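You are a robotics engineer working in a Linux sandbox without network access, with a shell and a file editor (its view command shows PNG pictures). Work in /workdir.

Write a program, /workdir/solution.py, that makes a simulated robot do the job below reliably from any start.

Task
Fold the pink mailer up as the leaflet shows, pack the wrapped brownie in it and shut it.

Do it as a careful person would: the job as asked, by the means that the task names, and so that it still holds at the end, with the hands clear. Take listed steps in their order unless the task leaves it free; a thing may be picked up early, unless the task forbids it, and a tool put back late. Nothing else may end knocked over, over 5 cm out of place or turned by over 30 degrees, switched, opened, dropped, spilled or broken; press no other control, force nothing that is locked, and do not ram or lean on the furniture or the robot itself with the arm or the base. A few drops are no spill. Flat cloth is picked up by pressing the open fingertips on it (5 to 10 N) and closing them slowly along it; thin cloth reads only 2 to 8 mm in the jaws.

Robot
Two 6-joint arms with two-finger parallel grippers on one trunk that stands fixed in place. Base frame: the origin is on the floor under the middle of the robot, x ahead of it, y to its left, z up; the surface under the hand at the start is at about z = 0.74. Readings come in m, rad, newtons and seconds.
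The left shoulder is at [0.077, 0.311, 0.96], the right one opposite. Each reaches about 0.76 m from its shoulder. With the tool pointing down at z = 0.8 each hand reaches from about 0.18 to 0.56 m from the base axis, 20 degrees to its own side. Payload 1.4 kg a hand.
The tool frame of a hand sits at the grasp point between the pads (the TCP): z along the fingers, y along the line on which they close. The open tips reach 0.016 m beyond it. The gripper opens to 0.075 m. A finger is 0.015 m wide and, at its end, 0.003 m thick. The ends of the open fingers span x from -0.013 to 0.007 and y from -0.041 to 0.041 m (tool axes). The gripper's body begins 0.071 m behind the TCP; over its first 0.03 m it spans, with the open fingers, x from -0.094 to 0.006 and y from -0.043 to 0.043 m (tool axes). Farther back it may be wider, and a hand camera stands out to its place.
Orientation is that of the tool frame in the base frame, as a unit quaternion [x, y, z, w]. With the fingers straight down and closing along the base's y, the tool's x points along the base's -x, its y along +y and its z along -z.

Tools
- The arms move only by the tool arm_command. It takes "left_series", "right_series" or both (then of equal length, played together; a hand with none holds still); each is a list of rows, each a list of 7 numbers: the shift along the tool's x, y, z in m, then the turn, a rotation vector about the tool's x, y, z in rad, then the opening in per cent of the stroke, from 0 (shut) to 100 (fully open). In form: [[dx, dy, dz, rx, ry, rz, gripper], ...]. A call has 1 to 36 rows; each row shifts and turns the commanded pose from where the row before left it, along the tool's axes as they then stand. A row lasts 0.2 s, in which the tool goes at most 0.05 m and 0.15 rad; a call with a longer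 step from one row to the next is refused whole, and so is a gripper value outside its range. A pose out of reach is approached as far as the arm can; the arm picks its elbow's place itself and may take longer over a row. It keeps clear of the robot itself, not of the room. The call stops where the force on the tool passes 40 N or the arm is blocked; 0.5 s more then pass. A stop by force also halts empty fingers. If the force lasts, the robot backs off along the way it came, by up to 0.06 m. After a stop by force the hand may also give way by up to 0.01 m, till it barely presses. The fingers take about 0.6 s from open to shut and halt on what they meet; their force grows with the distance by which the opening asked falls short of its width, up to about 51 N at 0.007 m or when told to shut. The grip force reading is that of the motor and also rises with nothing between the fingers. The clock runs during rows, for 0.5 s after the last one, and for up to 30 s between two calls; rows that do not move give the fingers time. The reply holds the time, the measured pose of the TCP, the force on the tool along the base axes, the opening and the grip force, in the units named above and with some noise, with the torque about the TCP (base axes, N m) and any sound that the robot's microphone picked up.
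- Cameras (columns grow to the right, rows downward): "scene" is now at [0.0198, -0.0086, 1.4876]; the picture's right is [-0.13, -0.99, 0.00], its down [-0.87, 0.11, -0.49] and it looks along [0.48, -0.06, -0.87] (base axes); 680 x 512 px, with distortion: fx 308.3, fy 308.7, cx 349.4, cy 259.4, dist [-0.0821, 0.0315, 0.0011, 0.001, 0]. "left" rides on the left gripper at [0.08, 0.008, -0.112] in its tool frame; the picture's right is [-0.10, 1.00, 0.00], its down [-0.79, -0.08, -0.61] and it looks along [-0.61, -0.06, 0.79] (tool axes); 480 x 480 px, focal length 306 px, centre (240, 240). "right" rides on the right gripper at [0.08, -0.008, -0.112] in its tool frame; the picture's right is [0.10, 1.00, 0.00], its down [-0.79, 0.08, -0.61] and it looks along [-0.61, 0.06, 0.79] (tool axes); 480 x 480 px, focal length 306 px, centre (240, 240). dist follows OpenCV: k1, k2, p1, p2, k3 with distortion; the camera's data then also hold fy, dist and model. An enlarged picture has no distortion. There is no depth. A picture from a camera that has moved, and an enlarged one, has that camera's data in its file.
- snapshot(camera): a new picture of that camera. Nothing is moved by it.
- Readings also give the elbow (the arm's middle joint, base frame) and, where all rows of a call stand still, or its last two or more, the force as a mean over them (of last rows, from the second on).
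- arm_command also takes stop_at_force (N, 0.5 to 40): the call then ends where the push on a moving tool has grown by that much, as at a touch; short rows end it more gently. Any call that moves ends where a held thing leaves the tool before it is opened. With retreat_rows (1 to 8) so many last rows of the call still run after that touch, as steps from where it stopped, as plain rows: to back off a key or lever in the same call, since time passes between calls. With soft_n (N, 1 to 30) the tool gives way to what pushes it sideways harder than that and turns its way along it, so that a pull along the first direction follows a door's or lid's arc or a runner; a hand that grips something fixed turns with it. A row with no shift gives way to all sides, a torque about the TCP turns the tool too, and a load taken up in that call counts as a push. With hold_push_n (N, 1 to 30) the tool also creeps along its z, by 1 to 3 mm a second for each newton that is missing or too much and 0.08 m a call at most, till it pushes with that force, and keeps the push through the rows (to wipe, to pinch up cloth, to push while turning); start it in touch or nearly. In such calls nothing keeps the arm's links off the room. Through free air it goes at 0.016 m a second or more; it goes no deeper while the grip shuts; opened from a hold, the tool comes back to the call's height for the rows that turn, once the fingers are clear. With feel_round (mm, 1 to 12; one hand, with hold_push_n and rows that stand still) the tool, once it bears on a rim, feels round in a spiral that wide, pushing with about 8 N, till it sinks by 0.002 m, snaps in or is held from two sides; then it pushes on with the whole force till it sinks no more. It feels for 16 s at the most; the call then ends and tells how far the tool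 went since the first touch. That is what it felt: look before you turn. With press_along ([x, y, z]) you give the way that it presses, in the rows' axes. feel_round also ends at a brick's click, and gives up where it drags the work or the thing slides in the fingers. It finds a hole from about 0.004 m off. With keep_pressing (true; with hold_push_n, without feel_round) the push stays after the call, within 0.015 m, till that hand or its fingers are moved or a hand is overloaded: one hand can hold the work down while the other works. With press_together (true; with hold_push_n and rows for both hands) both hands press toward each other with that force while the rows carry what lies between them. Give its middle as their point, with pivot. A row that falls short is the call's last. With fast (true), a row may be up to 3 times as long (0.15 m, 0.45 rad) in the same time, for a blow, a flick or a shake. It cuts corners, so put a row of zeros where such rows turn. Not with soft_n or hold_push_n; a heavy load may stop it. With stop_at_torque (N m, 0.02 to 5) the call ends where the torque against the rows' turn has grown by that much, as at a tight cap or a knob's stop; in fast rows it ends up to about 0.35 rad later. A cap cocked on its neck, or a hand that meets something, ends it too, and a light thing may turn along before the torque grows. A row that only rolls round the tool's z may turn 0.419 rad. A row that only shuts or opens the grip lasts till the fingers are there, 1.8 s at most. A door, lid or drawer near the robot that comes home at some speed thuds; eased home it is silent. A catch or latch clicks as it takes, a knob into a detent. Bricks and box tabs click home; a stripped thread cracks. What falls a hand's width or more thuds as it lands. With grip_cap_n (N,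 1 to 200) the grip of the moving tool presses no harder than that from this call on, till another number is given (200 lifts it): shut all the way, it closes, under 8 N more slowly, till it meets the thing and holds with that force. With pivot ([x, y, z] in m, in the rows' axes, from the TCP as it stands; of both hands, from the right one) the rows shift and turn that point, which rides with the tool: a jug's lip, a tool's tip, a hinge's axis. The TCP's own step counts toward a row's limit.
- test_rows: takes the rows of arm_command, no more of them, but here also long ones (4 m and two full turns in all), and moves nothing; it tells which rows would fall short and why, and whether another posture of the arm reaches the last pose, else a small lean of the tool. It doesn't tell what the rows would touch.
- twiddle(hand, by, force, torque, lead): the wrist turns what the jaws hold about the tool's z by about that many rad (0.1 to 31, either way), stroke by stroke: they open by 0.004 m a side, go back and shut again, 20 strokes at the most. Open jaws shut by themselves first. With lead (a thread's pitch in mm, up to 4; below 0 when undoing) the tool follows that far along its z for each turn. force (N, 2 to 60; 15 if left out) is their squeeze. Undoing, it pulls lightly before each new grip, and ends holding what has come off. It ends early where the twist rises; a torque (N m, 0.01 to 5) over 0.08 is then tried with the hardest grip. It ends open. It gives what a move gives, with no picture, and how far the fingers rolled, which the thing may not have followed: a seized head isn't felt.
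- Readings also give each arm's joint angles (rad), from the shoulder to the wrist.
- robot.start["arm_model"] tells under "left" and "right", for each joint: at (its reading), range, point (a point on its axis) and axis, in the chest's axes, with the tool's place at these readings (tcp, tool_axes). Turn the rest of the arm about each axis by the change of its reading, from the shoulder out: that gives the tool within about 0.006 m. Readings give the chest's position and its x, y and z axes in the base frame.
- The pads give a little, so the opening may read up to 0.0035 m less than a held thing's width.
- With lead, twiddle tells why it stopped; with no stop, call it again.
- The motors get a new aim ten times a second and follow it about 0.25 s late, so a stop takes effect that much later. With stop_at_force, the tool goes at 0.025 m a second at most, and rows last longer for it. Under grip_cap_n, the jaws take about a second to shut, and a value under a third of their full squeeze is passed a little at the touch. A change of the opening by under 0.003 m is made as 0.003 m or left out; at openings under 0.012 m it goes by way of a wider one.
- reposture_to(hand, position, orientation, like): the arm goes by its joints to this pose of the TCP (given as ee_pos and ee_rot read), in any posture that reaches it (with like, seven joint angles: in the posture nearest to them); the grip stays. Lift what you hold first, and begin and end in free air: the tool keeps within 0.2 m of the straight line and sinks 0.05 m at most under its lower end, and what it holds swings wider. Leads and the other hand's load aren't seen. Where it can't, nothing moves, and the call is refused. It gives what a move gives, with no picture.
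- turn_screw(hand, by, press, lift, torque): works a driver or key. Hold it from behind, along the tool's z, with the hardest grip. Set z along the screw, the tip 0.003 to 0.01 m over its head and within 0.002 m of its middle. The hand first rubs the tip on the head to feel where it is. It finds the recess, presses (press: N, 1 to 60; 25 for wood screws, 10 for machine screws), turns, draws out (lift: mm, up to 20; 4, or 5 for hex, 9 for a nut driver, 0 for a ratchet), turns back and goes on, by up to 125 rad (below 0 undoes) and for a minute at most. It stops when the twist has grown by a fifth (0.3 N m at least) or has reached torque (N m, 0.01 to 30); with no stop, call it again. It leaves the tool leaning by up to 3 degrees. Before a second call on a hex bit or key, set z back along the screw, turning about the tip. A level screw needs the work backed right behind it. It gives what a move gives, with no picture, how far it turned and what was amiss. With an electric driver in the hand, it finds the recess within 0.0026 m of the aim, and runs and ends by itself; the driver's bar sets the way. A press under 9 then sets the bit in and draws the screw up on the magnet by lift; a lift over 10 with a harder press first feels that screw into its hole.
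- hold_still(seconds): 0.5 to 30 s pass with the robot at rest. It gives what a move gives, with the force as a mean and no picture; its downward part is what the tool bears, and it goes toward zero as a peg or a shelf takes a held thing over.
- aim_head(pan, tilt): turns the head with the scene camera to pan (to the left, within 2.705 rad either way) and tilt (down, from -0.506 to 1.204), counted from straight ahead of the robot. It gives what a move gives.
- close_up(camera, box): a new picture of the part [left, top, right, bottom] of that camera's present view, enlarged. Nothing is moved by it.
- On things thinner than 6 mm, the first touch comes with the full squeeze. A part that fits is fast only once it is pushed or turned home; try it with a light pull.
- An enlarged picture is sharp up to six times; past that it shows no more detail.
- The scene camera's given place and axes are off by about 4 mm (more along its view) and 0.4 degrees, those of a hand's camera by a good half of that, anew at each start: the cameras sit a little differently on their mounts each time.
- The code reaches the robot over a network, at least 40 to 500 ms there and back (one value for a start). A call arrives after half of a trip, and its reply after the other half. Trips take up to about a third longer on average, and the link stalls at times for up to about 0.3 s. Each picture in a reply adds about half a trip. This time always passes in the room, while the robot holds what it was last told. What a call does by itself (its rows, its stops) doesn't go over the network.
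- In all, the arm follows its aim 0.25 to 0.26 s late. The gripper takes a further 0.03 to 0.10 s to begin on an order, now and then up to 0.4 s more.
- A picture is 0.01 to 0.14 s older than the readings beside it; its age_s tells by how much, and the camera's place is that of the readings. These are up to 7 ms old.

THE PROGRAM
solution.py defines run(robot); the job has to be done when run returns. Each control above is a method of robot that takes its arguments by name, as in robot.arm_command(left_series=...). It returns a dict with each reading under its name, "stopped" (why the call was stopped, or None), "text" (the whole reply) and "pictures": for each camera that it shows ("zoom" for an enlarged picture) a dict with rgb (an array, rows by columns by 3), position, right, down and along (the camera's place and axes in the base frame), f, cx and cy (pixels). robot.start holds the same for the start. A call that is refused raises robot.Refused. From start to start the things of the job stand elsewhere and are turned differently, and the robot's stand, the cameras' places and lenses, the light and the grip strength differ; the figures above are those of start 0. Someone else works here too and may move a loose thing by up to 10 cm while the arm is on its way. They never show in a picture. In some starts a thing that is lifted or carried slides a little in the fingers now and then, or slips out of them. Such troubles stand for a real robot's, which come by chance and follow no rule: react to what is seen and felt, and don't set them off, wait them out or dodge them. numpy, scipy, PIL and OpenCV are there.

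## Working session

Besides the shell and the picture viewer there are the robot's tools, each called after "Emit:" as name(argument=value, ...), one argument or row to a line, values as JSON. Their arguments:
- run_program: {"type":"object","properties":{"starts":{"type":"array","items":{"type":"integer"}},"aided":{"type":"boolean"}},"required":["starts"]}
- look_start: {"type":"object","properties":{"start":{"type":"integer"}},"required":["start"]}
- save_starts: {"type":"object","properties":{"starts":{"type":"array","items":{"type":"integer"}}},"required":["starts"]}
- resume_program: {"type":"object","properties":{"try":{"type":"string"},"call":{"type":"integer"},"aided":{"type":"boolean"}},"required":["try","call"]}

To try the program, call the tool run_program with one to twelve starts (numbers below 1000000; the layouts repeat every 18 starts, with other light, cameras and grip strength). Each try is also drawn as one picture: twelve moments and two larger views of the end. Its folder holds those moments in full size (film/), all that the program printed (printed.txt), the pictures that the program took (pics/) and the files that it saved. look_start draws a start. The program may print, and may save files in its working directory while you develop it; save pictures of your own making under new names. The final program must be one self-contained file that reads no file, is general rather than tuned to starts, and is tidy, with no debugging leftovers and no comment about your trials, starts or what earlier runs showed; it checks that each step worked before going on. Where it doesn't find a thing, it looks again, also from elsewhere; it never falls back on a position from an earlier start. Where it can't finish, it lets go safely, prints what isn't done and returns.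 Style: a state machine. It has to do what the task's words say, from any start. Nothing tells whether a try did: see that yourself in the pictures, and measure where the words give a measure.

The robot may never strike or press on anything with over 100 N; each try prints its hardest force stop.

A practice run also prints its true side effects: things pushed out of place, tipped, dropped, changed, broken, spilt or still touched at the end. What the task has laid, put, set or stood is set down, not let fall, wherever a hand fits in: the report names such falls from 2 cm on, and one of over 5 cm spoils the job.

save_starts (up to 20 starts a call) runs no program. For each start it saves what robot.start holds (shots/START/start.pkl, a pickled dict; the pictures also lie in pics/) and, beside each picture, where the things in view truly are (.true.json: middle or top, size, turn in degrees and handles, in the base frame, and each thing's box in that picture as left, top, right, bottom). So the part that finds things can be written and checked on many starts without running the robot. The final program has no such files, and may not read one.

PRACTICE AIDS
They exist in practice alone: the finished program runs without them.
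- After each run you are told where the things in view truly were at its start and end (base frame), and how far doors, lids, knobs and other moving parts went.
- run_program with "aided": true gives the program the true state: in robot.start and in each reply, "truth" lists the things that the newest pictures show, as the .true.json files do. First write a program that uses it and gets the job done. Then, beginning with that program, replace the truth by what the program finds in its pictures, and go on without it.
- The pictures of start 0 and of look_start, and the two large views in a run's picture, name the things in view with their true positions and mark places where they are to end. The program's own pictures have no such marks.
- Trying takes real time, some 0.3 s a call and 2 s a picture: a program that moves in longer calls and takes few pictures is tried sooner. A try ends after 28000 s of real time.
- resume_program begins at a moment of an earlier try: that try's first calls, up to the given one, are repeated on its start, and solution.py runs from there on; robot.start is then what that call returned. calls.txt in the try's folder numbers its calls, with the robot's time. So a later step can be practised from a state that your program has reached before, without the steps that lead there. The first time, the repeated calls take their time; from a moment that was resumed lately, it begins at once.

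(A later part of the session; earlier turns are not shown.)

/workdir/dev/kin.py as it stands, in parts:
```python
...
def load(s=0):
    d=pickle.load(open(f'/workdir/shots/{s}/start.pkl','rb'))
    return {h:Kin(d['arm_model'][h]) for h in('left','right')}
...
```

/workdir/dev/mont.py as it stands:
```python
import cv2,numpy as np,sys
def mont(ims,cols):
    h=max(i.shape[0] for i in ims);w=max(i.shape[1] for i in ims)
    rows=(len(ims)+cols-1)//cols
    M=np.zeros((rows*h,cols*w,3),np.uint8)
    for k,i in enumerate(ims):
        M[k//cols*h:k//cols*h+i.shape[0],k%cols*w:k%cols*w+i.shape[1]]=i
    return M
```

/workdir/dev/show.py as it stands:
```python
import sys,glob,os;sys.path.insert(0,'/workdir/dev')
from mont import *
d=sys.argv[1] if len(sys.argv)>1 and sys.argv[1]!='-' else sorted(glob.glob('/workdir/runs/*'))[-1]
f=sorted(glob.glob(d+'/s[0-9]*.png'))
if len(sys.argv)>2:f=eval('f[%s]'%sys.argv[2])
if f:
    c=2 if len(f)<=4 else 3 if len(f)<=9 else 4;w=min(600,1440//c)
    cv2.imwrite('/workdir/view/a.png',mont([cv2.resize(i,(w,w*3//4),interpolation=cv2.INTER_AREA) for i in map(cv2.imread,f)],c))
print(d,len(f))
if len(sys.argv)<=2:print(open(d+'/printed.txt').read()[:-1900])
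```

```bash
cd /workdir; cat src/a_base.py src/b_arm.py
```

```text
import itertools
import re

import cv2
import numpy as np
from scipy.optimize import least_squares
from scipy.spatial.transform import Rotation

MM = 0.001
DEG = np.pi / 180
X, Y, Z = np.eye(3)


class Trouble(Exception):
    """A step cannot be finished."""


# ---------------------------------------------------------------- geometry

def unit(v):
    v = np.asarray(v, float)
    return v / np.linalg.norm(v)


def rot(v):
    return cv2.Rodrigues(np.asarray(v, float))[0]


def rotvec(R):
    return Rotation.from_matrix(R).as_rotvec()


def pose(p=(0, 0, 0), R=None):
    T = np.eye(4)
    T[:3, 3] = p
    if R is not None:
        T[:3, :3] = R
    return T


def pose6(x):
    return pose(x[:3], rot(x[3:]))


def inv(T):
    return pose(-T[:3, :3].T @ T[:3, 3], T[:3, :3].T)


def apply(T, p):
    return np.asarray(p, float) @ T[:3, :3].T + T[:3, 3]


def shifted(T, d):
    return pose(T[:3, 3] + d, T[:3, :3])


def turn_about(point, v):
    R = rot(v)
    return pose(point - R @ point, R)


def gap6(A, B):
    """Shift and turn that lead from pose A to pose B."""
    return np.r_[B[:3, 3] - A[:3, 3], rotvec(B[:3, :3] @ A[:3, :3].T)]


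def blend(A, B, t):
    d = gap6(A, B) * t
    return pose(A[:3, 3] + d[:3], rot(d[3:]) @ A[:3, :3])


def facing(z, x):
    """Rotation with the fingers along z and the camera's side towards x."""
    z = unit(z)
    x = unit(np.asarray(x, float) - z * np.dot(x, z))
    return np.c_[x, np.cross(z, x), z]


# -------------------------------------------------------------------- arms

JOINTS = [0, 1, 3, 4, 5, 6]
STIFFNESS = np.array([80, 80, 80, 10, 10, 10.0])      # N m / rad
DRAG = [[0.009, 0.006, 0.017, 0.017, 0.020, 0.016],   # rad that friction holds a joint back, moving up
        [0.004, 0.013, 0.019, 0.022, 0.019, 0.013]]   # and down
STROKE = 0.075
TIP = np.array([0.0, 0.0, 0.016])                     # middle of the fingers' ends, from the TCP
TIP_CORNER = np.array([0.0045, 0.0397, 0.0157])       # what the hand camera sees of an open finger's end
# Expected size of each calibration term: base, joint zeros, camera mount, gear play, sag.
CALIBRATION_SPREAD = np.r_[[0.01] * 3, [0.02] * 3, [0.06] * 6, [0.004] * 3, [0.01] * 3, [0.002] * 6, [0.1] * 6]


class Chain:
    """The arm's kinematics as the motors know them."""

    def __init__(self, model, chest):
        self.at = np.array(model["at"])[JOINTS]
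        self.low, self.high = np.array(model["range"])[JOINTS].T
        self.point = np.array(model["point"])[JOINTS] + chest
        self.axis = np.array([unit(model["axis"][j]) for j in JOINTS])
        axes = Rotation.from_matrix(np.array(model["tool_axes"]).T).as_matrix()
        self.tool = pose(np.array(model["tcp"]) + chest, axes)

    def forward(self, q):
        """Tool pose, joint axes and joint points."""
        R, t = np.eye(3), np.zeros(3)
        axes, points = np.empty((6, 3)), np.empty((6, 3))
        for j in range(6):
            axes[j], points[j] = R @ self.axis[j], R @ self.point[j] + t
            R = R @ rot(self.axis[j] * (q[j] - self.at[j]))
            t = points[j] - R @ self.point[j]
        return pose(t, R) @ self.tool, axes, points

    def jacobian(self, q, at=(0, 0, 0)):
        T, axes, points = self.forward(q)
        return np.vstack([np.cross(axes, apply(T, at) - points).T, axes.T])

    def weight_torque(self, q):
        T, axes, points = self.forward(q)
        moment = np.cross(apply(T, [-0.04, 0, -0.12]) - points, -8 * Z)
        moment[:3] += np.cross((points[2] + points[3]) / 2 - points[:3], -15 * Z)
        moment[:2] += np.cross((points[2] - points[1]) / 2, -15 * Z)
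        return (axes * moment).sum(1)


class Arm:
    """One arm: where its fingertips truly are, and what to command to get them somewhere."""

    def __init__(self, name, start):
        self.name = name
        self.side = 1 if name == "right" else -1
        self.chain = Chain(start["arm_model"][name], start["chest position"])
        self.aim = self.read_pose(start)
        self.mount = inv(self.aim) @ Picture(start["pictures"][name]).pose
        self.grip = 100.0
        self.way = np.zeros(6)                        # the way each joint last moved
        self.push = np.zeros(3)
        self.drag = np.array(DRAG)
        self.terms = np.zeros(len(CALIBRATION_SPREAD))
        self.tip_from_camera = inv(self.mount) @ pose(TIP)
        self.update(start)
        self.goal = self.tip

    def read_pose(self, reply):
        return pose(reply[self.name + "_ee_pos"], Rotation.from_quat(reply[self.name + "_ee_rot"]).as_matrix())

    def refine(self, q, T, trust):
        """Joint angles near q that agree with the tool pose T."""
        weight = np.array([1, 1, 1, 0.15, 0.15, 0.15]) * trust
        A = self.chain.jacobian(q) * weight[:, None]
        self.q = q + np.linalg.solve(A.T @ A + np.eye(6), A.T @ (gap6(self.chain.forward(q)[0], T) * weight))

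    def learn(self):
        """After a move through free air, correct the friction of the joints that moved."""
        short = (self.planned - self.q) * self.way
        for j in np.nonzero((self.travel > 0.015) & (np.abs(short) < 0.02))[0]:
            self.drag[int(self.way[j] < 0), j] += 0.2 * (short[j] - 0.001)

    def update(self, reply):
        self.refine(np.array(reply[self.name + "_joint angles"])[JOINTS], self.read_pose(reply), 3)
        self.gap = reply[self.name + "_finger_gap"]
        self.force = np.array(reply[self.name + "_force"])

    def camera_at(self, q, way, terms=None):
        t = self.terms if terms is None else terms
        sag = t[24:30] * self.chain.weight_torque(q) / STIFFNESS
        T = self.chain.forward(q + t[6:12] + (t[18:24] - 0.0025) * way + sag)[0]
        base = shifted(turn_about(self.chain.point[0], t[3:6]), t[:3])
        return base @ T @ pose6(t[12:18]) @ self.mount

    def tip_at(self, q, way):
        return self.camera_at(q, way) @ self.tip_from_camera

    @property
    def camera(self):
        return self.camera_at(self.q, self.way)

    @property
    def tip(self):
        return self.tip_at(self.q, self.way)

    def solve(self, T, q=None):
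        """Joint readings that put the fingertips at T, or None if T is out of reach."""
        q = self.chain.at if q is None else q
        weight = np.array([1, 1, 1, 0.2, 0.2, 0.2])
        for _ in range(50):
            miss = gap6(self.tip_at(q, 0), T) * weight
            if np.abs(miss).max() < 5e-5:
                return q
            A = self.chain.jacobian(q, TIP) * weight[:, None]
            step = np.linalg.solve(A.T @ A + 1e-5 * np.eye(6), A.T @ miss)
            q = np.clip(q + step * min(1, 0.4 / np.abs(step).max()), self.chain.low + 0.06, self.chain.high - 0.06)
        return None

    def friction(self, q, way):
        """How far the command has to lead each joint to keep it moving that way."""
        lead = np.where(way > 0, self.drag[0], self.drag[1])
        lead[1] += 0.0023 * abs(self.chain.weight_torque(q)[1])
        return lead * way

    def plan(self, steps):
        """Motor aims and grips, row by row, for a list of Steps."""
        rows, way = [], self.way
        reached = turned = q = self.planned if self.push.any() else self.q
        T, push = self.goal, self.push
        for step in steps:
            end = T if step.pose is None else step.pose
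            grip = self.grip if step.grip is None else step.grip
            d = gap6(T, end)
            n = max(step.rows, int(np.ceil(max(np.linalg.norm(d[:3]), 0.17 * np.linalg.norm(d[3:])) / step.pace)))
            for k in range(1, n + 1):
                q = self.solve(blend(T, end, k / n), q)
                if q is None:
                    raise Trouble(f"the {self.name} hand cannot reach {np.round(end[:3, 3], 3)}")
                need = q - (self.terms[18:24] - 0.0025) * way - reached
                moving = np.abs(need) > 0.002
                new_way = np.where(moving, np.sign(need), way)
                if k == 1 and (new_way != way).any():
                    rows.append((self.motor_aim(reached, new_way, push), self.grip))
                turned, way = np.where(new_way != way, reached, turned), new_way
                reached = np.where(moving, q - (self.terms[18:24] - 0.0025) * way, reached)
                force = push + (step.push - push) * k / n
                rows.append((self.motor_aim(reached, way, force), self.grip + (grip - self.grip) * k / n))
            T, push, self.grip = end, step.push, grip
        self.goal, self.push, self.way = T, push, way
        self.planned, self.travel = reached, np.abs(reached - turned)
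        return rows

    def motor_aim(self, q, way, force):
        lean = self.chain.jacobian(q, TIP)[:3].T @ force / STIFFNESS
        return self.chain.forward(np.clip(q + self.friction(q, way) + lean, self.chain.low, self.chain.high))[0]

    def calibrate(self, views):
        """Fit the arm's errors to (joints, ways, true camera pose) triples."""
        weight = np.r_[[1 / 0.0006] * 3, [1 / 0.003] * 3]

        def misses(x):
            gaps = [gap6(self.camera_at(q, way, x * CALIBRATION_SPREAD), T) * weight for q, way, T in views]
            return np.r_[np.concatenate(gaps), x]

        fit = least_squares(misses, self.terms / CALIBRATION_SPREAD, loss="soft_l1", f_scale=2, max_nfev=15)
        self.terms = fit.x * CALIBRATION_SPREAD
        self.goal = self.tip
        return fit.fun[:6 * len(views)].reshape(-1, 6) / weight


class Step:
    """A straight piece of a hand's path: end pose, metres a row, opening, and force to bear on the work."""

    def __init__(self, pose=None, pace=0.02, grip=None, push=(0, 0, 0), rows=1):
        self.pose, self.pace, self.grip, self.push, self.rows = pose, pace, grip, np.array(push, float), rows


class Hands:
    """Both arms behind the robot's arm_command."""

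    def __init__(self, robot):
        self.robot = robot
        self.left, self.right = Arm("left", robot.start), Arm("right", robot.start)
        self.both = (self.left, self.right)
        self.reply = robot.start

    def take(self, reply):
        self.reply = reply
        for arm in self.both:
            arm.update(reply)

    def move(self, paths):
        """Play {arm: [Step, ...]} together."""
        plans = {arm: arm.plan(steps) for arm, steps in paths.items()}
        count = max(map(len, plans.values()))
        todo = [{arm: rows[min(k, len(rows) - 1)] for arm, rows in plans.items()} for k in range(count)]
        while todo:
            series, source = {arm.name + "_series": [] for arm in plans}, []
            for k, ends in enumerate(todo):
                gaps = [gap6(arm.aim, T) for arm, (T, _) in ends.items()]
                parts = 1 + int(max(max(np.linalg.norm(d[:3]) / 0.049, np.linalg.norm(d[3:]) / 0.148) for d in gaps))
                if len(source) + parts > 36:
                    break
                source += [k] * parts
                for (arm, (T, grip)), left_over in itertools.product(ends.items(), range(parts, 0, -1)):
                    step = inv(arm.aim) @ blend(arm.aim, T, 1 / left_over)
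                    series[arm.name + "_series"].append(np.r_[step[:3, 3], rotvec(step[:3, :3]), np.clip(grip, 0, 100)].tolist())
                    arm.aim = arm.aim @ step
            self.take(self.robot.arm_command(**series))
            stop = self.reply["stopped"]
            if stop:
                for arm in plans:
                    arm.aim = arm.read_pose(self.reply)
                if "left the tool" not in stop:
                    raise Trouble("the arms were " + stop)
                source = source[:int(re.search(r"row (\d+)", stop)[1])]
            elif "out of reach" in self.reply["text"]:
                raise Trouble("a pose was out of reach")
            todo = todo[source[-1] + 1:]

    def glide(self, paths):
        """Move through free air, come to rest, and learn from where the arms end."""
        self.move({arm: steps + [Step(push=steps[-1].push, rows=2)] for arm, steps in paths.items()})
        for arm in paths:
            arm.learn()

    def place(self, paths, within=0.001):
        """Glide, then correct until the fingertips are where they should be."""
        self.glide(paths)
        for _ in range(3):
            off = [arm for arm in paths if np.linalg.norm(arm.tip[:3, 3] - arm.goal[:3, 3]) > within]
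            if off:
                self.move({arm: [Step(rows=2)] for arm in off})
```

```bash
cd /workdir; cat src/c_see.py src/d_mailer.py
```

```text
# ---------------------------------------------------------------- pictures

class Picture:
    """A picture with its camera's lens and pose."""

    def __init__(self, data, camera=None):
        self.rgb = np.ascontiguousarray(data["rgb"])
        axes = Rotation.from_matrix(np.c_[data["right"], data["down"], data["along"]]).as_matrix()
        self.pose = pose(data["position"], axes) if camera is None else camera
        self.f = np.array([data["f"], data.get("fy", data["f"])])
        self.centre = np.array([data["cx"], data["cy"]]) - 0.5
        self.dist = np.array(data["dist"]) if "dist" in data else None

    def project(self, points, camera=None):
        T = self.pose if camera is None else camera
        d = (points - T[:3, 3]) @ T[:3, :3]
        xy = d[..., :2] / np.maximum(d[..., 2:], 1e-3)
        if self.dist is not None:
            k1, k2, p1, p2, k3 = self.dist
            x, y = xy[..., 0], xy[..., 1]
            r = np.minimum(x * x + y * y, 3)
            g = 1 + r * (k1 + r * (k2 + r * k3))
            xy = np.stack([x * g + 2 * p1 * x * y + p2 * (r + 2 * x * x),
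                           y * g + p1 * (r + 2 * y * y) + 2 * p2 * x * y], -1)
        return xy * self.f + self.centre


# -------------------------------------------------------------- the mailer
# Its frame: origin on the table under the middle of the floor, x to the right, y to the lid.

TABLE_Z = 0.74
CARD = 0.003


def _panels():
    """name: (parent, point on the crease, axis that folds it up, outline), all in mm on the flat blank."""
    def whole(half):
        return half + [(-u, v) for u, v in half[::-1]]

    def flip(outline, su, sv):
        return [(su * u, sv * v) for u, v in outline][::su * sv]

    panels = {
        "floor": (None, (0, 0), X, whole([(85.2, -56.5), (88.3, -56.5), (88.3, 56.5), (85.2, 56.5)])),
        "front": ("floor", (0, -56.5), -X, whole([(3.7, -104.6), (7.4, -107.1), (10.4, -114.5), (85.2, -114.5), (85.2, -56.5)])),
        "back": ("floor", (0, 56.5), X, whole([(85.2, 56.5), (85.2, 114.5), (77.2, 114.5)])),
        "lid": ("back", (0, 114.5), X, whole([(77.2, 114.5), (77.2, 116.5), (77.2, 217.3), (77.2, 223.8), (72.2, 223.8)])),
        "tuck": ("lid", (0, 223.8), X, whole([(72.2, 223.8), (72.2, 256), (70.7, 263.6), (66.4, 270.1), (60, 274.5), (52, 276)])),
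    }
    ear = [(85.2, 59.6), (134, 59.6), (137.4, 63.2), (137.4, 96.4), (112.6, 110.4), (85.2, 112.5)]
    wing = [(77.2, 116.5), (84.6, 117.6), (92, 121.2), (98.6, 126.8), (112.6, 143), (126, 163.5), (126, 200.4), (77.2, 217.3)]
    outer = [(88.3, -56.5), (93, -57.8), (146.3, -57.8), (146.3, -53.6), (146.3, 53.6), (146.3, 57.8), (93, 57.8), (88.3, 56.5)]
    top = [(146.3, -53.6), (153, -53.4), (153, 53.4), (146.3, 53.6)]
    inner = [(153, -53.4), (209, -51.2), (209, -40), (212, -39), (212, -20), (209, -19),
             (209, 19), (212, 20), (212, 39), (209, 40), (209, 51.2), (153, 53.4)]
    for side, s in (("right", 1), ("left", -1)):
        panels[side + " front ear"] = ("front", (85.2 * s, 0), -Y * s, flip(ear, s, -1))
        panels[side + " back ear"] = ("back", (85.2 * s, 0), -Y * s, flip(ear, s, 1))
        panels[side + " wing"] = ("lid", (77 * s, 0), -Y * s, flip(wing, s, 1))
        panels[side + " outer"] = ("floor", (88.3 * s, 0), -Y * s, flip(outer, s, 1))
        panels[side + " top"] = (side + " outer", (146.3 * s, 0), -Y * s, flip(top, s, 1))
        panels[side + " inner"] = (side + " top", (153 * s, 0), -Y * s, flip(inner, s, 1))
    return panels


PANELS = _panels()
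NAMES = list(PANELS)
SLOTS = [[(a, c), (a, d), (b, d), (b, c)] for a, b in ((79.4, 83.8), (-83.8, -79.4)) for c, d in ((17.8, 41.6), (-41.6, -17.8))]


def fold(angles):
    """Each panel's move from the flat blank, in the mailer's frame, for {name: degrees}."""
    moves = {None: np.eye(4)}
    for name, (parent, (u, v), axis, _) in PANELS.items():
        moves[name] = moves[parent] @ turn_about(np.array([u * MM, v * MM, CARD / 2]), axis * angles.get(name, 0) * DEG)
    return moves


def draw_blank(scale, size, turn):
    """Mask of the flat blank seen from above, its floor's middle in the middle; rows run along -y."""
    mask = np.zeros((size, size), np.uint8)
    R = rot(Z * turn)[:2, :2]
    for *_, outline in PANELS.values():
        xy = np.array(outline) * MM @ R.T / scale * [1, -1] + size // 2
        cv2.fillPoly(mask, [np.int32(xy * 16)], 1, shift=4)
    return mask


def _rim():
    """Points along the cut edges of the flat blank's upper face, and their outward normals."""
    mask = draw_blank(0.0005, 1200, 0)
    points, normals = [], []
    for outline, hole in [(p[3], False) for p in PANELS.values()] + [(s, True) for s in SLOTS]:
        corners = np.array(outline, float)
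        for a, b in zip(corners, np.roll(corners, -1, 0)):
            length = np.linalg.norm(b - a)
            n = np.array([b[1] - a[1], a[0] - b[0]]) / length
            count = int(length / 3)
            for t in (np.arange(count) + 0.5) / max(count, 1):
                p = a + t * (b - a)
                u, v = p + 3.5 * n
                if abs(p[0]) < 210 and (hole or not mask[round(600 - 2 * v), round(600 + 2 * u)]):
                    points.append([*(p * MM), CARD])
                    normals.append([*n, 0])
    return np.array(points), np.array(normals)


RIM, RIM_NORMAL = _rim()


def tints(rgb):
    """Red and blue over green, as parts of the brightness, and the red level."""
    im = cv2.GaussianBlur(rgb.astype(np.float32), (0, 0), 0.7)
    total = im.sum(2) + 20
    return (im[..., 0] - im[..., 1]) / total, (im[..., 2] - im[..., 1]) / total, np.ascontiguousarray(im[..., 0])


def pinkness(rgb):
    """From 0 to 1, how much each pixel has the card's colour."""
    red, blue, level = tints(rgb)
    likely = (red > 0.07) & (red < 0.2) & (np.abs(blue) < 0.05) & (level > 0.75 * np.percentile(level, 80))
    r0, b0 = (np.median(red[likely]), np.median(blue[likely])) if likely.sum() > 300 else (0.125, 0.012)
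    return np.exp(-((red - r0) / (0.5 * r0)) ** 4 - ((blue - b0) / 0.05) ** 4) * np.clip((level - 50) / 30, 0, 1)


def hand_mask():
    """Pixels of a hand camera that its own open gripper leaves free."""
    mask = np.ones((480, 480), np.uint8)
    gripper = [(0, 290), (145, 175), (175, 175), (170, 325), (298, 335), (298, 175), (335, 175), (480, 300), (480, 480), (0, 480)]
    cv2.fillPoly(mask, [np.array(gripper)], 0)
    return mask


def fit_rim(picture, place, x, spread, free=None, reach=(30, 30, 20, 14, 8, 5, 3, 3, 3)):
    """Fit x so that the flat blank's rim falls on the picture's edges; place(x) is the camera in the blank's frame.

    Returns x and the count of rim points that were met, and of those in view.
    """
    pink, level = pinkness(picture.rgb), tints(picture.rgb)[2]
    free = np.ones(pink.shape, np.uint8) if free is None else free
    x, index = np.array(x, float), np.arange(len(RIM))
    for far in reach:
        camera = place(x)
        at = picture.project(RIM, camera)
        along = picture.project(RIM + 1e-4 * np.cross(Z, RIM_NORMAL), camera) - at
        out = np.c_[along[:, 1], -along[:, 0]] / (np.linalg.norm(along, axis=1)[:, None] + 1e-12)
        out *= np.sign(((picture.project(RIM + 1e-4 * RIM_NORMAL, camera) - at) * out).sum(1))[:, None]
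        t = np.arange(-far - 2, far + 2.1, 0.5)
        line = (at[:, None] + t[:, None] * out[:, None]).astype(np.float32)
        profile = cv2.remap(pink if far > 5 else level, line, None, cv2.INTER_LINEAR)
        if far <= 5:
            profile *= 2 / (profile.max(1, keepdims=True) + 1)
        drop = profile[:, :-2] - profile[:, 2:]
        k = np.clip((drop * np.exp(-0.5 * (t[1:-1] / far) ** 2)).argmax(1), 1, drop.shape[1] - 2)
        a, b, c = (drop[index, k + j] for j in (-1, 0, 1))
        offset = t[k + 1] + 0.5 * np.clip(0.5 * (a - c) / np.minimum(a - 2 * b + c, -1e-6), -1, 1)
        in_view = cv2.remap(free, line, None, cv2.INTER_NEAREST).min(1) > 0
        seen = in_view & (b > 0.08)
        J = np.stack([((picture.project(RIM, place(x + e)) - at) * out).sum(1) / 1e-5 for e in 1e-5 * np.eye(len(x))], 1)
        step = np.zeros(len(x))
        for n in range(8):
            w = seen / (1 + ((offset - J @ step) * (2 + n) / far) ** 2) ** 2
            step = np.linalg.solve((J.T * w) @ J + far * np.diag(np.asarray(spread) ** -2.0), (J.T * w) @ offset)
        x += step
    return x, int((seen & (np.abs(offset - J @ step) < 1.2)).sum()), int(in_view.sum())


def on_table(x):
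    return pose([x[0], x[1], TABLE_Z], rot(Z * x[2]))


def table_grid(scale):
    """Points of the table's plane as a picture seen from above: columns along x, rows along -y."""
    gx, gy = np.meshgrid(np.arange(-0.1, 1.0, scale), np.arange(0.8, -0.7, -scale))
    return np.stack([gx, gy, np.full(gx.shape, TABLE_Z)], -1)


def find_blank(picture):
    """Rough x, y and turn of the flat blank in a scene picture, and how well it matches (0 to 1)."""
    scale, size = 0.005, 121
    grid = table_grid(scale)
    pink = cv2.remap(pinkness(picture.rgb), picture.project(grid).astype(np.float32), None, cv2.INTER_LINEAR)
    best = (0, 0, 0, 0)
    for turn in np.arange(-180, 180, 3) * DEG:
        inside = draw_blank(scale, size, turn)
        around = cv2.dilate(inside, np.ones((9, 9), np.uint8)) - inside
        score = cv2.matchTemplate(pink, (inside / inside.sum() - around / around.sum()).astype(np.float32), cv2.TM_CCORR)
        _, value, _, (col, row) = cv2.minMaxLoc(score)
        best = max(best, (value, *grid[row + size // 2, col + size // 2, :2], turn))
    return np.array(best[1:]), best[0]


def finger_end(picture, near):
    """Pixel of the end of the dark finger that points up near the given pixel, or None."""
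    x0, y0 = int(near[0]) - 22, int(near[1]) - 28
    level = picture.rgb[y0:y0 + 64, x0:x0 + 44].max(2).astype(np.float32)
    dark = np.percentile(level[-12:], 10)
    count, labels, stats, _ = cv2.connectedComponentsWithStats((level < dark + 30).astype(np.uint8))
    k = 1 + np.argmax(stats[1:, 4] * (stats[1:, 1] + stats[1:, 3] == len(level)))
    top = stats[k, 1]
    col = int(np.nonzero(labels[top] == k)[0].mean())
    if not (5 <= top < 56 and 8 <= col <= 35):
        return None
    patch = level[top - 4:top + 5, col - 7:col + 8]
    behind = np.median(patch[:2])
    if patch[:2].std() > 8 or behind < dark + 70:
        return None
    cover = np.clip((behind - patch) / (behind - dark), 0, 1)
    cover[cover < 0.12] = 0
    middle = (cover[4:7] * np.arange(15)).sum() / cover[4:7].sum()
    return np.array([x0 + col - 7 + middle, y0 + top + 4.5 - cover[:, 5:10].sum(0).max()])
```

```bash
cd /workdir; cat dev/hook.py dev/exp_base.py dev/e.py dev/mk.sh
```

```text
# ---- dev hooks
import pickle,glob,os,time
np.set_printoptions(precision=1,suppress=True,linewidth=220)
SHORT={'pink mailer':'box','wrapped brownie':'brownie'}
class Spy:
    def __init__(s,robot): s.r=robot;s.said={};s.start=robot.start;s.Refused=robot.Refused;s.n=0;s.truth={};s.t=robot.start.get('t',0);s.eat(robot.start)
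    def eat(s,r):
        for t in r.get('truth',[]):
            n=t['name'];n=SHORT.get(n,n.replace('pink mailer ','').replace(' wall','').replace('lid wing','wing').replace(' flap',''));s.truth[n]=dict(t,n=s.n)
        s.t=r.get('t',s.t)
    def __getattr__(s,k):
        f=getattr(s.r,k)
        def g(**kw):
            s.n+=1;r=f(**kw);s.eat(r)
            snd=[l for l in r['text'].split('\n') if l.split(':')[0] not in KNOWN and not l.startswith(('left_','right_','right joints','left joints'))] if k=='arm_command' else []
            if snd:print('   >>',s.n,snd)
            return r
        return g
    def box(s):
        T=s.truth;b=T['box'];y=b['yaw']*DEG
        if 'front' in T and 'back' in T and T['front']['n']==s.n==T['back']['n']: pass
        return pose([b['centre'][0],b['centre'][1],TABLE_Z],rot(Z*y))
    def ang(s):
        ab=lambda n:''.join(w[0] for w in n.split()).upper() if ' ' in n else n
        b=s.truth.get('box',{})
        return 'box %s %s %s | '%(b.get('centre'),b.get('yaw'),b.get('tilt'))+' '.join('%s=%.1f%s'%(ab(n),s.truth[n]['now'],'' if s.truth[n]['n']==s.n else '?') for n in NAMES if n in s.truth and 'now' in s.truth[n] and abs(s.truth[n]['now']-s.said.get(n,0))>=1.5 and not s.said.update({n:s.truth[n]['now']}))
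KNOWN={'t','chest position','chest axes','head pan, tilt'}
def flat(o):
    if isinstance(o,(Spy,)):return None
    return o
def save(job,name):
    spy=job.robot;job.robot=job.hands.robot=None
    def enc(o):
        return o
    import __main__
    d=dict(n=spy.n,t=spy.t,truth=spy.truth,job={k:v for k,v in job.__dict__.items() if k not in('hands','robot','left','right') and not isinstance(v,(Picture,Arm)) and not callable(v)},
           arms=[{k:v for k,v in a.__dict__.items() if k!='chain'} for a in job.hands.both],chains=[a.chain.__dict__ for a in job.hands.both],q=job.hands.reply['right_joint angles']+job.hands.reply['left_joint angles'])
    job.robot=job.hands.robot=spy
    pickle.dump(d,open('/workdir/state/%s_%d_%.1f_%d.pkl'%(name,spy.n,spy.t,time.time()*1000%1e9),'wb'));print('== ckpt',name,'call',spy.n,'t',spy.t)
def restore(robot,cls):
    st=robot.start;best=None
    for f in sorted(glob.glob('/workdir/state/*.pkl'),key=os.path.getmtime):
        if abs(float(f.split('_')[-2])-st['t'])>8:continue
        d=pickle.load(open(f,'rb'));e=np.abs(np.array(d['q'])-(st['right_joint angles']+st['left_joint angles'])).max()+.01*abs(d['t']-st['t'])
        if best is None or e<=best[0]:best=(e,f,d)
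    e,f,d=best;print('restored',f,'%.4f'%e)
    job=cls.__new__(cls);job.__dict__.update(d['job']);spy=Spy(robot);spy.n=d['n'];spy.truth={**d['truth']};spy.eat(st)
    H=Hands.__new__(Hands);arms=[]
    for a,c in zip(d['arms'],d['chains']):
        A=Arm.__new__(Arm);A.__dict__.update(a);A.chain=Chain.__new__(Chain);A.chain.__dict__.update(c);arms.append(A)
    H.left,H.right=arms;H.both=tuple(arms);H.robot=spy;H.take(st);job.hands=H;job.robot=spy;job.left,job.right=arms
    return job,os.path.basename(f).rsplit('_',3)[0]

DOWN=facing(-Z,-X)
def lean(out=0,fwd=0,spin=0,side=1):
    """tool leaning: body toward own side by out, toward robot by fwd; spin turns camera toward own side"""
    return rot(X*side*out*DEG)@rot(-Y*fwd*DEG)@rot(Z*side*spin*DEG)@DOWN
class Exp:
    def __init__(s,robot):
        s.robot=Spy(robot);s.hands=Hands(s.robot);s.left,s.right=s.hands.both;s.k=0
    def park(s,*arms):
        s.hands.move({a:[Step(shifted(a.goal,Z*max(0,.9-a.goal[2,3])),.03),Step(pose([.27,-.33*a.side,.93],DOWN),.04)] for a in arms})
    def look(s,cam):
        p=Picture(s.robot.snapshot(camera=cam)['pictures'][cam])
        if cam!='scene':a=getattr(s,cam);a.refine(a.q,p.pose@inv(a.mount),30);p.pose=a.camera
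        return p
    def shot(s,name,half=.2,at=(0,0,.04)):
        P=s.scene;c=P.project(apply(s.box,at));w=half*P.f[0]/np.linalg.norm(s.box[:3,3]-P.pose[:3,3])
        r=s.robot.close_up(camera='scene',box=[float(c[0]-w),float(c[1]-.75*w),float(c[0]+w),float(c[1]+.75*w)])
        s.k+=1;im=r['pictures']['zoom']['rgb'][...,::-1].copy();cv2.putText(im,name,(5,25),0,.8,(0,255,0),2);cv2.imwrite('s%03d.png'%s.k,im)
    def find(s):
        s.park(s.left,s.right);p=s.look('scene');x,sc=find_blank(p)
        x,n,nv=fit_rim(p,lambda x:inv(on_table(x))@p.pose,x,[.02,.02,.1],reach=(8,5,3,3));s.box=on_table(x);print('blank',x*[1000,1000,1/DEG],'%.2f'%sc,n,nv);p.rgb=None;s.scene_d=p.__dict__
    @property
    def scene(s):
        p=Picture.__new__(Picture);p.__dict__.update(s.scene_d);return p
    def calibrate(s,at=None,arms=None):
        for a in arms or (s.right,s.left):
            views=[];ends=[[],[]];sd=a.side
            for u,v,h,o,f,sp in[(70,-20,150,10,10,0),(60,20,90,0,0,70),(30,-60,80,10,-15,10),(90,30,70,45,0,0),(40,-70,110,35,35,-20),(-10,0,90,25,0,90),(110,-60,70,50,-10,40),(20,40,100,15,30,30),(0,-50,70,5,0,0),(120,0,90,20,0,-40)]:
                T=(s.box if at is None else at)@pose(np.array([u*sd,v,h])*MM,lean(o,f,sp,sd).T.T);T[:3,:3]=lean(o,f,sp,sd)
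                if a.solve(T) is None:print('unreach',u,v);continue
                s.hands.glide({a:[Step(T,.025,100),Step()]});p=s.look(a.name);C=inv(s.box)@p.pose
                place=lambda x:pose(C[:3,3]+x[:3],rot(x[3:])@C[:3,:3])
                x,n,nv=fit_rim(p,place,np.zeros(6),[.01]*3+[.1]*3,hand_mask())
                if n>60 and n>.7*nv:views.append((a.q,a.way,s.box@place(x)));res=a.calibrate(views)
                for e,sg in zip(ends,(-1,1)):
                    c=finger_end(p,p.project(TIP_CORNER*[1,sg,1],a.mount))
                    if c is not None:e.append(c)
            cs=np.array([np.median(e,0) for e in ends]);r=least_squares(lambda x:(p.project(TIP_CORNER*[[1,-1,1],[1,1,1]]+x,a.mount)-cs).ravel(),np.zeros(3))
            a.tip_from_camera=inv(a.mount)@pose(TIP+r.x);a.goal=a.tip
            print('res',res.std(0)*1000,'tips',[len(e) for e in ends],r.x*1000,'tool',a.terms[12:18]*1000,'off',a.terms[6:12]*1000,'base',a.terms[:6]*1000)
            s.park(a)
    def B(s,u,v,w,R): return s.box@pose(np.array([u,v,w])*MM,rot(Z*np.pi/2)@R)
    def say(s,tag,*arms,box=False):
        print(tag,s.robot.n,*['%s %s miss %s F %s g%.1f'%(a.name[0],apply(inv(s.box),a.tip[:3,3])*1000,s.box[:3,:3].T@(a.tip[:3,3]-a.goal[:3,3])*1000,a.force,a.gap*1000) for a in arms],s.robot.ang().split('|')[1] if not box else s.robot.ang())
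    def hold(s,a,u,v,R,g=0,F=10):
        s.hands.move({a:[Step(s.B(u,v,110,R),.03,g)]});s.hands.place({a:[Step(s.B(u,v,12,R),.015)]});s.hands.move({a:[Step(s.B(u,v,2,R),.004),Step(push=-F*Z,rows=2)]})
    def F(s,a,u,v,w,R,g=100,which=None):
        """pose with the lower finger's end at u,v,w"""
        k=-a.side if which is None else which
        return s.B(u,v,w,R)@pose([0,-k*g*.000375,0])
    def sayf(s,tag,a,which=None,box=False):
        k=-a.side if which is None else which
        p=apply(inv(s.box)@a.tip,[0,k*a.gap/2,0])*1000;m=s.box[:3,:3].T@(a.tip[:3,3]-a.goal[:3,3])*1000
        print(tag,s.robot.n,p,'miss',m,'g%.1f'%(a.gap*1000),s.robot.ang().split('|')[1] if not box else s.robot.ang())
    def at(s,a,p,o,gap=0,x=0):
        """pose with the outer finger's end at box point p (given for the right side)"""
        return s.box@pose(np.array([p[0]*a.side,p[1],p[2]])*MM,rot(Z*np.pi/2)@lean(*o,a.side))@pose([-x*MM,a.side*gap*MM/2,0])
    def vec(s,a,f): return s.box[:3,:3]@(np.array(f,float)*[a.side,1,1])
    def press(s,a,p,o,F=15,g=0,up=80):
        H=s.hands;p=np.array([*p,3.]);H.move({a:[Step(s.at(a,p+Z*up,o),.03,g)]});H.glide({a:[Step(s.at(a,p+Z*8,o),.015)]});H.move({a:[Step(s.at(a,p,o),.004),Step(push=-F*Z,rows=2)]})
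    def lift(s,a,d=(0,0,80)):
        s.hands.move({a:[Step(rows=1),Step(shifted(a.goal,s.vec(a,d)*MM),.02)]})
    def sync(s):
        b=s.robot.truth['box'];T=pose([b['centre'][0],b['centre'][1],TABLE_Z],rot(Z*b['yaw']*DEG))
        if not hasattr(s,'off'):s.off=s.box@inv(pose([.341,.004,TABLE_Z],rot(Z*-85*DEG)))
        s.box=s.off@T
    def A(s,n): return s.robot.truth[n]['now']
def on(name,p,angles): return apply(fold(angles)[name],np.array(p)*MM)*1000
def way(name,d,angles): return fold(angles)[name][:3,:3]@np.array(d,float)
I=np.interp
def scoop(s,a,name,u,v,F=6,Ft=1.1,top=30):
    H=s.hands;o=(10,0,0);n=a.name+' '+name
    H.move({a:[Step(s.at(a,(u+7,v,50),o,75),.03,100)]});H.place({a:[Step(s.at(a,(u+6,v,7),o,75),.012)]})
    H.move({a:[Step(s.at(a,(u+6,v,0),o,75),.003,push=-2*Z,rows=3),Step(s.at(a,(u-2,v,0),o,75),.003,push=s.vec(a,(-2,0,-2))),Step(s.at(a,(u,v,0.5),o,75),.003,push=s.vec(a,(-F,0,-1.5)),rows=3)]});s.sayf('in',a)
    def sc(t):
        an={'right '+name:t};return Step(s.at(a,on('right '+name,(u,v,.5),an),o,75),.01,push=s.vec(a,way('right '+name,(-F*I(t,[15,40],[1,.6]),0,Ft*min(1,t/10)),an)))
    H.move({a:[sc(t) for t in np.linspace(0,top,7)[1:]]});s.sayf('up',a)
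    H.move({a:[Step(rows=2),Step(shifted(a.goal,s.vec(a,(15,0,10))*MM),.01)]})
    return s.A(n)
def pinch_front(s,a,u=40,t0=90):
    H=s.hands;o=(38,0,90);v0=-56.5-(t0<80)*12
    H.move({a:[Step(s.at(a,(u+50,v0,95),o),.025,100)]});H.glide({a:[Step(s.at(a,(u,v0,30),o),.015)]})
    H.move({a:[Step(s.at(a,(u,-56.5,30),o),.004,8,rows=6)]});H.place({a:[Step()]});H.move({a:[Step(grip=0,rows=3),Step(push=-6*Z,rows=2)]})
def unpinch(s,a,u=40):
    s.hands.move({a:[Step(grip=40,rows=3),Step(s.at(a,(u+55,-60,105),(38,0,90)),.02)]})
def ear(s,a,which,walls,top=165):
    H=s.hands;sv=1 if which=='back' else -1;n='right %s ear'%which
    def st(e,F=1.1,off=-4):
        an={**walls,n:e};o=(I(e,[90,135],[45,15]),I(e,[90,135],[30,45]),I(e,[90,135],[0,30])) if sv>0 else (I(e,[130,165],[60,65]),3,0)
        return Step(s.at(a,on(n,(123,sv*78,off),an),o),.012,0,push=s.vec(a,way(n,(0,0,F),an)))
    e0=s.A(a.name+' %s ear'%which);k=st(e0-22,0);far=shifted(k.pose,s.vec(a,(50,0,25))*MM)
    H.move({a:[Step(shifted(far,s.vec(a,(20,-40*(sv>0),15))*MM),.025,0),Step(far,.02)]});H.glide({a:[k]})
    for T in(np.linspace(e0-22,90,9)[1:],np.linspace(90,top,7)[1:]):
        H.move({a:[st(e,off=I(e,[90,165],[-4,-1])) for e in T]});s.say(which,a)
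    s.shot(which)
    H.move({a:[st(e,max(0,e-90)/70) for e in np.linspace(top,70,7)[1:]]});H.move({a:[Step(shifted(a.goal,s.vec(a,(70,0,30))*MM),.02)]});s.say('out',box=True)
def drag(s,x,y=0,yaw=-90,F=14,o=(45,5,0)):
    H=s.hands
    H.move({a:[Step(s.at(a,(175,-10,50),o),.03,0)] for a in H.both});H.glide({a:[Step(s.at(a,(142,-10,11),o),.015)] for a in H.both})
    H.move({a:[Step(s.at(a,(140,-10,3),o),.004),Step(push=-F*Z,rows=2)] for a in H.both})
    M=on_table([x,y,yaw*DEG]);P={}
    for a in H.both:
        T=M@inv(s.box)@a.goal;f=-F*Z+.38*F*unit(T[:3,3]-a.goal[:3,3]);P[a]=[Step(push=f,rows=2),Step(T,.008,push=f),Step(push=-F*Z,rows=2)]
    H.move(P);H.move({a:[Step(rows=2),Step(shifted(a.goal,s.vec(a,(.03,0,.05))),.02)] for a in H.both});s.sync();s.say('drag',box=True)
def side_step(s,a,t,f,F=1,S=185):
    an={'right outer':t,'right top':f/2,'right inner':f/2};C=on('right inner',(S,-5,-1.5),an);O=np.array([90.5,-5,28])
    g=np.linalg.norm(C-O);l=min(60,np.degrees(np.arctan2(C[2]-O[2],O[0]-C[0])))
    if f<60:l=I(t,[0,45],[57,60]);g=I(t+f,[40,110],[0,63])
    C[2]=max(C[2],4);Fn=F*I(f,[10,25,110,150],[1.2,3,3,0])
    return Step(s.at(a,C,(max(l,0),I(t,[0,60],[0,30]),0),-g),.008,g/.75,push=s.vec(a,way('right inner',(0,0,Fn),an)))
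def side(s,a,b):
    H=s.hands;o=(57,0,0)
    H.move({a:[Step(s.at(a,(235,-25,40),o),.025,0)]})
    T0=b.goal;ax=s.box[:3,1]*-a.side
    H.glide({b:[Step(rows=2),Step(shifted(turn_about(apply(s.box,[-.088*a.side,0,0]),ax*7*DEG)@T0,.003*Z),.004,rows=4)],a:[Step(s.at(a,(228,-35,4),o),.01)]});s.say('tilt',a,b,box=True)
    H.move({a:[Step(s.at(a,(185,-25,4),o),.008)]});s.shot('under')
    H.move({b:[Step(T0,.004,rows=4),Step(push=-8*Z,rows=2)]});s.say('down',box=True);s.sync()
    for P in([(t,8*min(1,t/15)) for t in range(0,91,10)],[(90,f) for f in range(20,91,10)],[(90,f) for f in range(100,141,10)],[(90,f) for f in (150,160,170,180,180)]):
        H.move({a:[side_step(s,a,*p) for p in P]});s.sayf('roll',a);print(b.force);s.shot('roll')
    H.move({a:[Step(grip=0,rows=4)]});s.sayf('pinch',a,box=True);s.shot('pinch')
def nudge(s,a):
    H=s.hands;o=(65,-8,0)
    H.move({a:[Step(s.at(a,(170,60,60),o),.025,0),Step(s.at(a,(150,115,50),o),.02),Step(s.at(a,(65,110,40),o),.02),Step(s.at(a,(65,56,42),o),.008,push=s.vec(a,(0,-2,0)))]});s.say('nudge',a)
    H.move({a:[Step(s.at(a,(65,80,42),o),.004),Step(s.at(a,(160,90,50),o),.02),Step(s.at(a,(170,0,70),o),.02)]});s.say('nudged',a)
def run(robot):
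    s,tag=restore(robot,Exp)
    L,R=s.left,s.right;H=s.hands;s.sync()
    nudge(s,R);save(s,'nudged')
    side(s,R,L);save(s,'sideR')
#!/bin/bash
cd /workdir; cat src/[a-e]_*.py dev/hook.py dev/exp_base.py $1 > solution.py; python3 -m py_compile solution.py
```

```bash
cd /workdir; python3 dev/show.py runs/035_start5 :; ls view start0/pics; python3 - <<'E'
import json
t=json.load(open('/workdir/shots/5/pics/000_scene.true.json'))
for x in (t if isinstance(t,list) else t.get('things',t)): print(x)
E
```

```text
runs/035_start5 3
start0/pics:
000_left.json
000_left.png
000_right.json
000_right.png
000_scene.json
000_scene.png

view:
a.png
b.png
rect.png
starts0.png
starts9.png
tops.png
{'name': 'pink mailer', 'centre': [0.341, 0.004, 0.741], 'size': [0.176, 0.113, 0.003], 'yaw': -85.0, 'tilt': 0, 'foot_top_z': [0.74, 0.743], 'box': [257, 253, 338, 319]}
{'name': 'wrapped brownie', 'centre': [0.446, -0.252, 0.754], 'size': [0.105, 0.052, 0.028], 'yaw': -179.0, 'tilt': 0, 'foot_top_z': [0.74, 0.768], 'box': [361, 202, 392, 241]}
{'name': 'pink mailer inside', 'top': [0.345, 0.005, 0.743], 'size': [0.132, 0.086], 'yaw': -85.0}
{'name': 'pink mailer left outer wall', 'centre': [0.33, 0.121, 0.741], 'moves': 'turns', 'axis': [1.0, 0.09, 0.0], 'pivot': [0.333, 0.092, 0.741], 'now': -0.0, 'shut_open': [90.0, 0.0], 'box': [235, 279, 271, 329]}
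{'name': 'pink mailer left wall top', 'centre': [0.327, 0.153, 0.741], 'moves': 'turns', 'axis': [1.0, 0.09, 0.0], 'pivot': [0.327, 0.15, 0.741], 'now': 0.0, 'shut_open': [90.0, 0.0], 'box': [233, 289, 248, 328]}
{'name': 'pink mailer left front ear', 'centre': [0.247, 0.106, 0.741], 'handles': [[0.249, 0.126, 0.741]], 'moves': 'turns', 'axis': [1.0, 0.09, 0.0], 'pivot': [0.247, 0.081, 0.741], 'now': -0.0, 'shut_open': [90.0, 0.0], 'box': [252, 319, 280, 343]}
{'name': 'pink mailer left inner wall', 'centre': [0.324, 0.185, 0.741], 'handles': [[0.322, 0.206, 0.741]], 'moves': 'turns', 'axis': [1.0, 0.09, 0.0], 'pivot': [0.327, 0.157, 0.741], 'now': 0.0, 'shut_open': [90.0, 0.0], 'box': [212, 290, 245, 337]}
{'name': 'pink mailer left back ear', 'centre': [0.415, 0.121, 0.741], 'handles': [[0.409, 0.14, 0.741]], 'moves': 'turns', 'axis': [1.0, 0.09, 0.0], 'pivot': [0.419, 0.097, 0.741], 'now': 0.0, 'shut_open': [90.0, 0.0], 'box': [235, 261, 258, 285]}
{'name': 'pink mailer front wall', 'centre': [0.256, -0.003, 0.741], 'moves': 'turns', 'axis': [-0.09, 1.0, 0.0], 'pivot': [0.284, -0.001, 0.741], 'now': 0.0, 'shut_open': [90.0, 0.0], 'box': [272, 290, 347, 340]}
{'name': 'pink mailer back wall', 'centre': [0.426, 0.012, 0.741], 'moves': 'turns', 'axis': [0.09, -1.0, 0.0], 'pivot': [0.397, 0.009, 0.741], 'now': -0.0, 'shut_open': [90.0, 0.0], 'box': [252, 237, 320, 279]}
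{'name': 'pink mailer left lid wing', 'centre': [0.501, 0.117, 0.741], 'handles': [[0.511, 0.138, 0.741]], 'moves': 'turns', 'axis': [1.0, 0.09, 0.0], 'pivot': [0.501, 0.096, 0.741], 'now': 0.0, 'shut_open': [90.0, 0.0], 'box': [232, 229, 255, 259]}
{'name': 'pink mailer lid', 'centre': [0.509, 0.02, 0.741], 'moves': 'turns', 'axis': [0.09, -1.0, 0.0], 'pivot': [0.455, 0.015, 0.741], 'now': -0.0, 'shut_open': [90.0, 0.0], 'box': [243, 208, 309, 257]}
{'name': 'pink mailer right outer wall', 'centre': [0.351, -0.113, 0.741], 'moves': 'turns', 'axis': [-1.0, -0.09, 0.0], 'pivot': [0.349, -0.084, 0.741], 'now': -0.0, 'shut_open': [90.0, 0.0], 'box': [321, 245, 360, 290]}
{'name': 'pink mailer right front ear', 'centre': [0.267, -0.113, 0.741], 'handles': [[0.272, -0.132, 0.741]], 'moves': 'turns', 'axis': [-1.0, -0.09, 0.0], 'pivot': [0.262, -0.088, 0.741], 'now': -0.0, 'shut_open': [90.0, 0.0], 'box': [337, 284, 363, 310]}
{'name': 'pink mailer right back ear', 'centre': [0.434, -0.098, 0.741], 'handles': [[0.432, -0.117, 0.741]], 'moves': 'turns', 'axis': [-1.0, -0.09, 0.0], 'pivot': [0.434, -0.073, 0.741], 'now': 0.0, 'shut_open': [90.0, 0.0], 'box': [313, 234, 337, 253]}
{'name': 'pink mailer right wall top', 'centre': [0.354, -0.145, 0.741], 'moves': 'turns', 'axis': [-1.0, -0.09, 0.0], 'pivot': [0.354, -0.141, 0.741], 'now': 0.0, 'shut_open': [90.0, 0.0], 'box': [341, 245, 361, 281]}
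```

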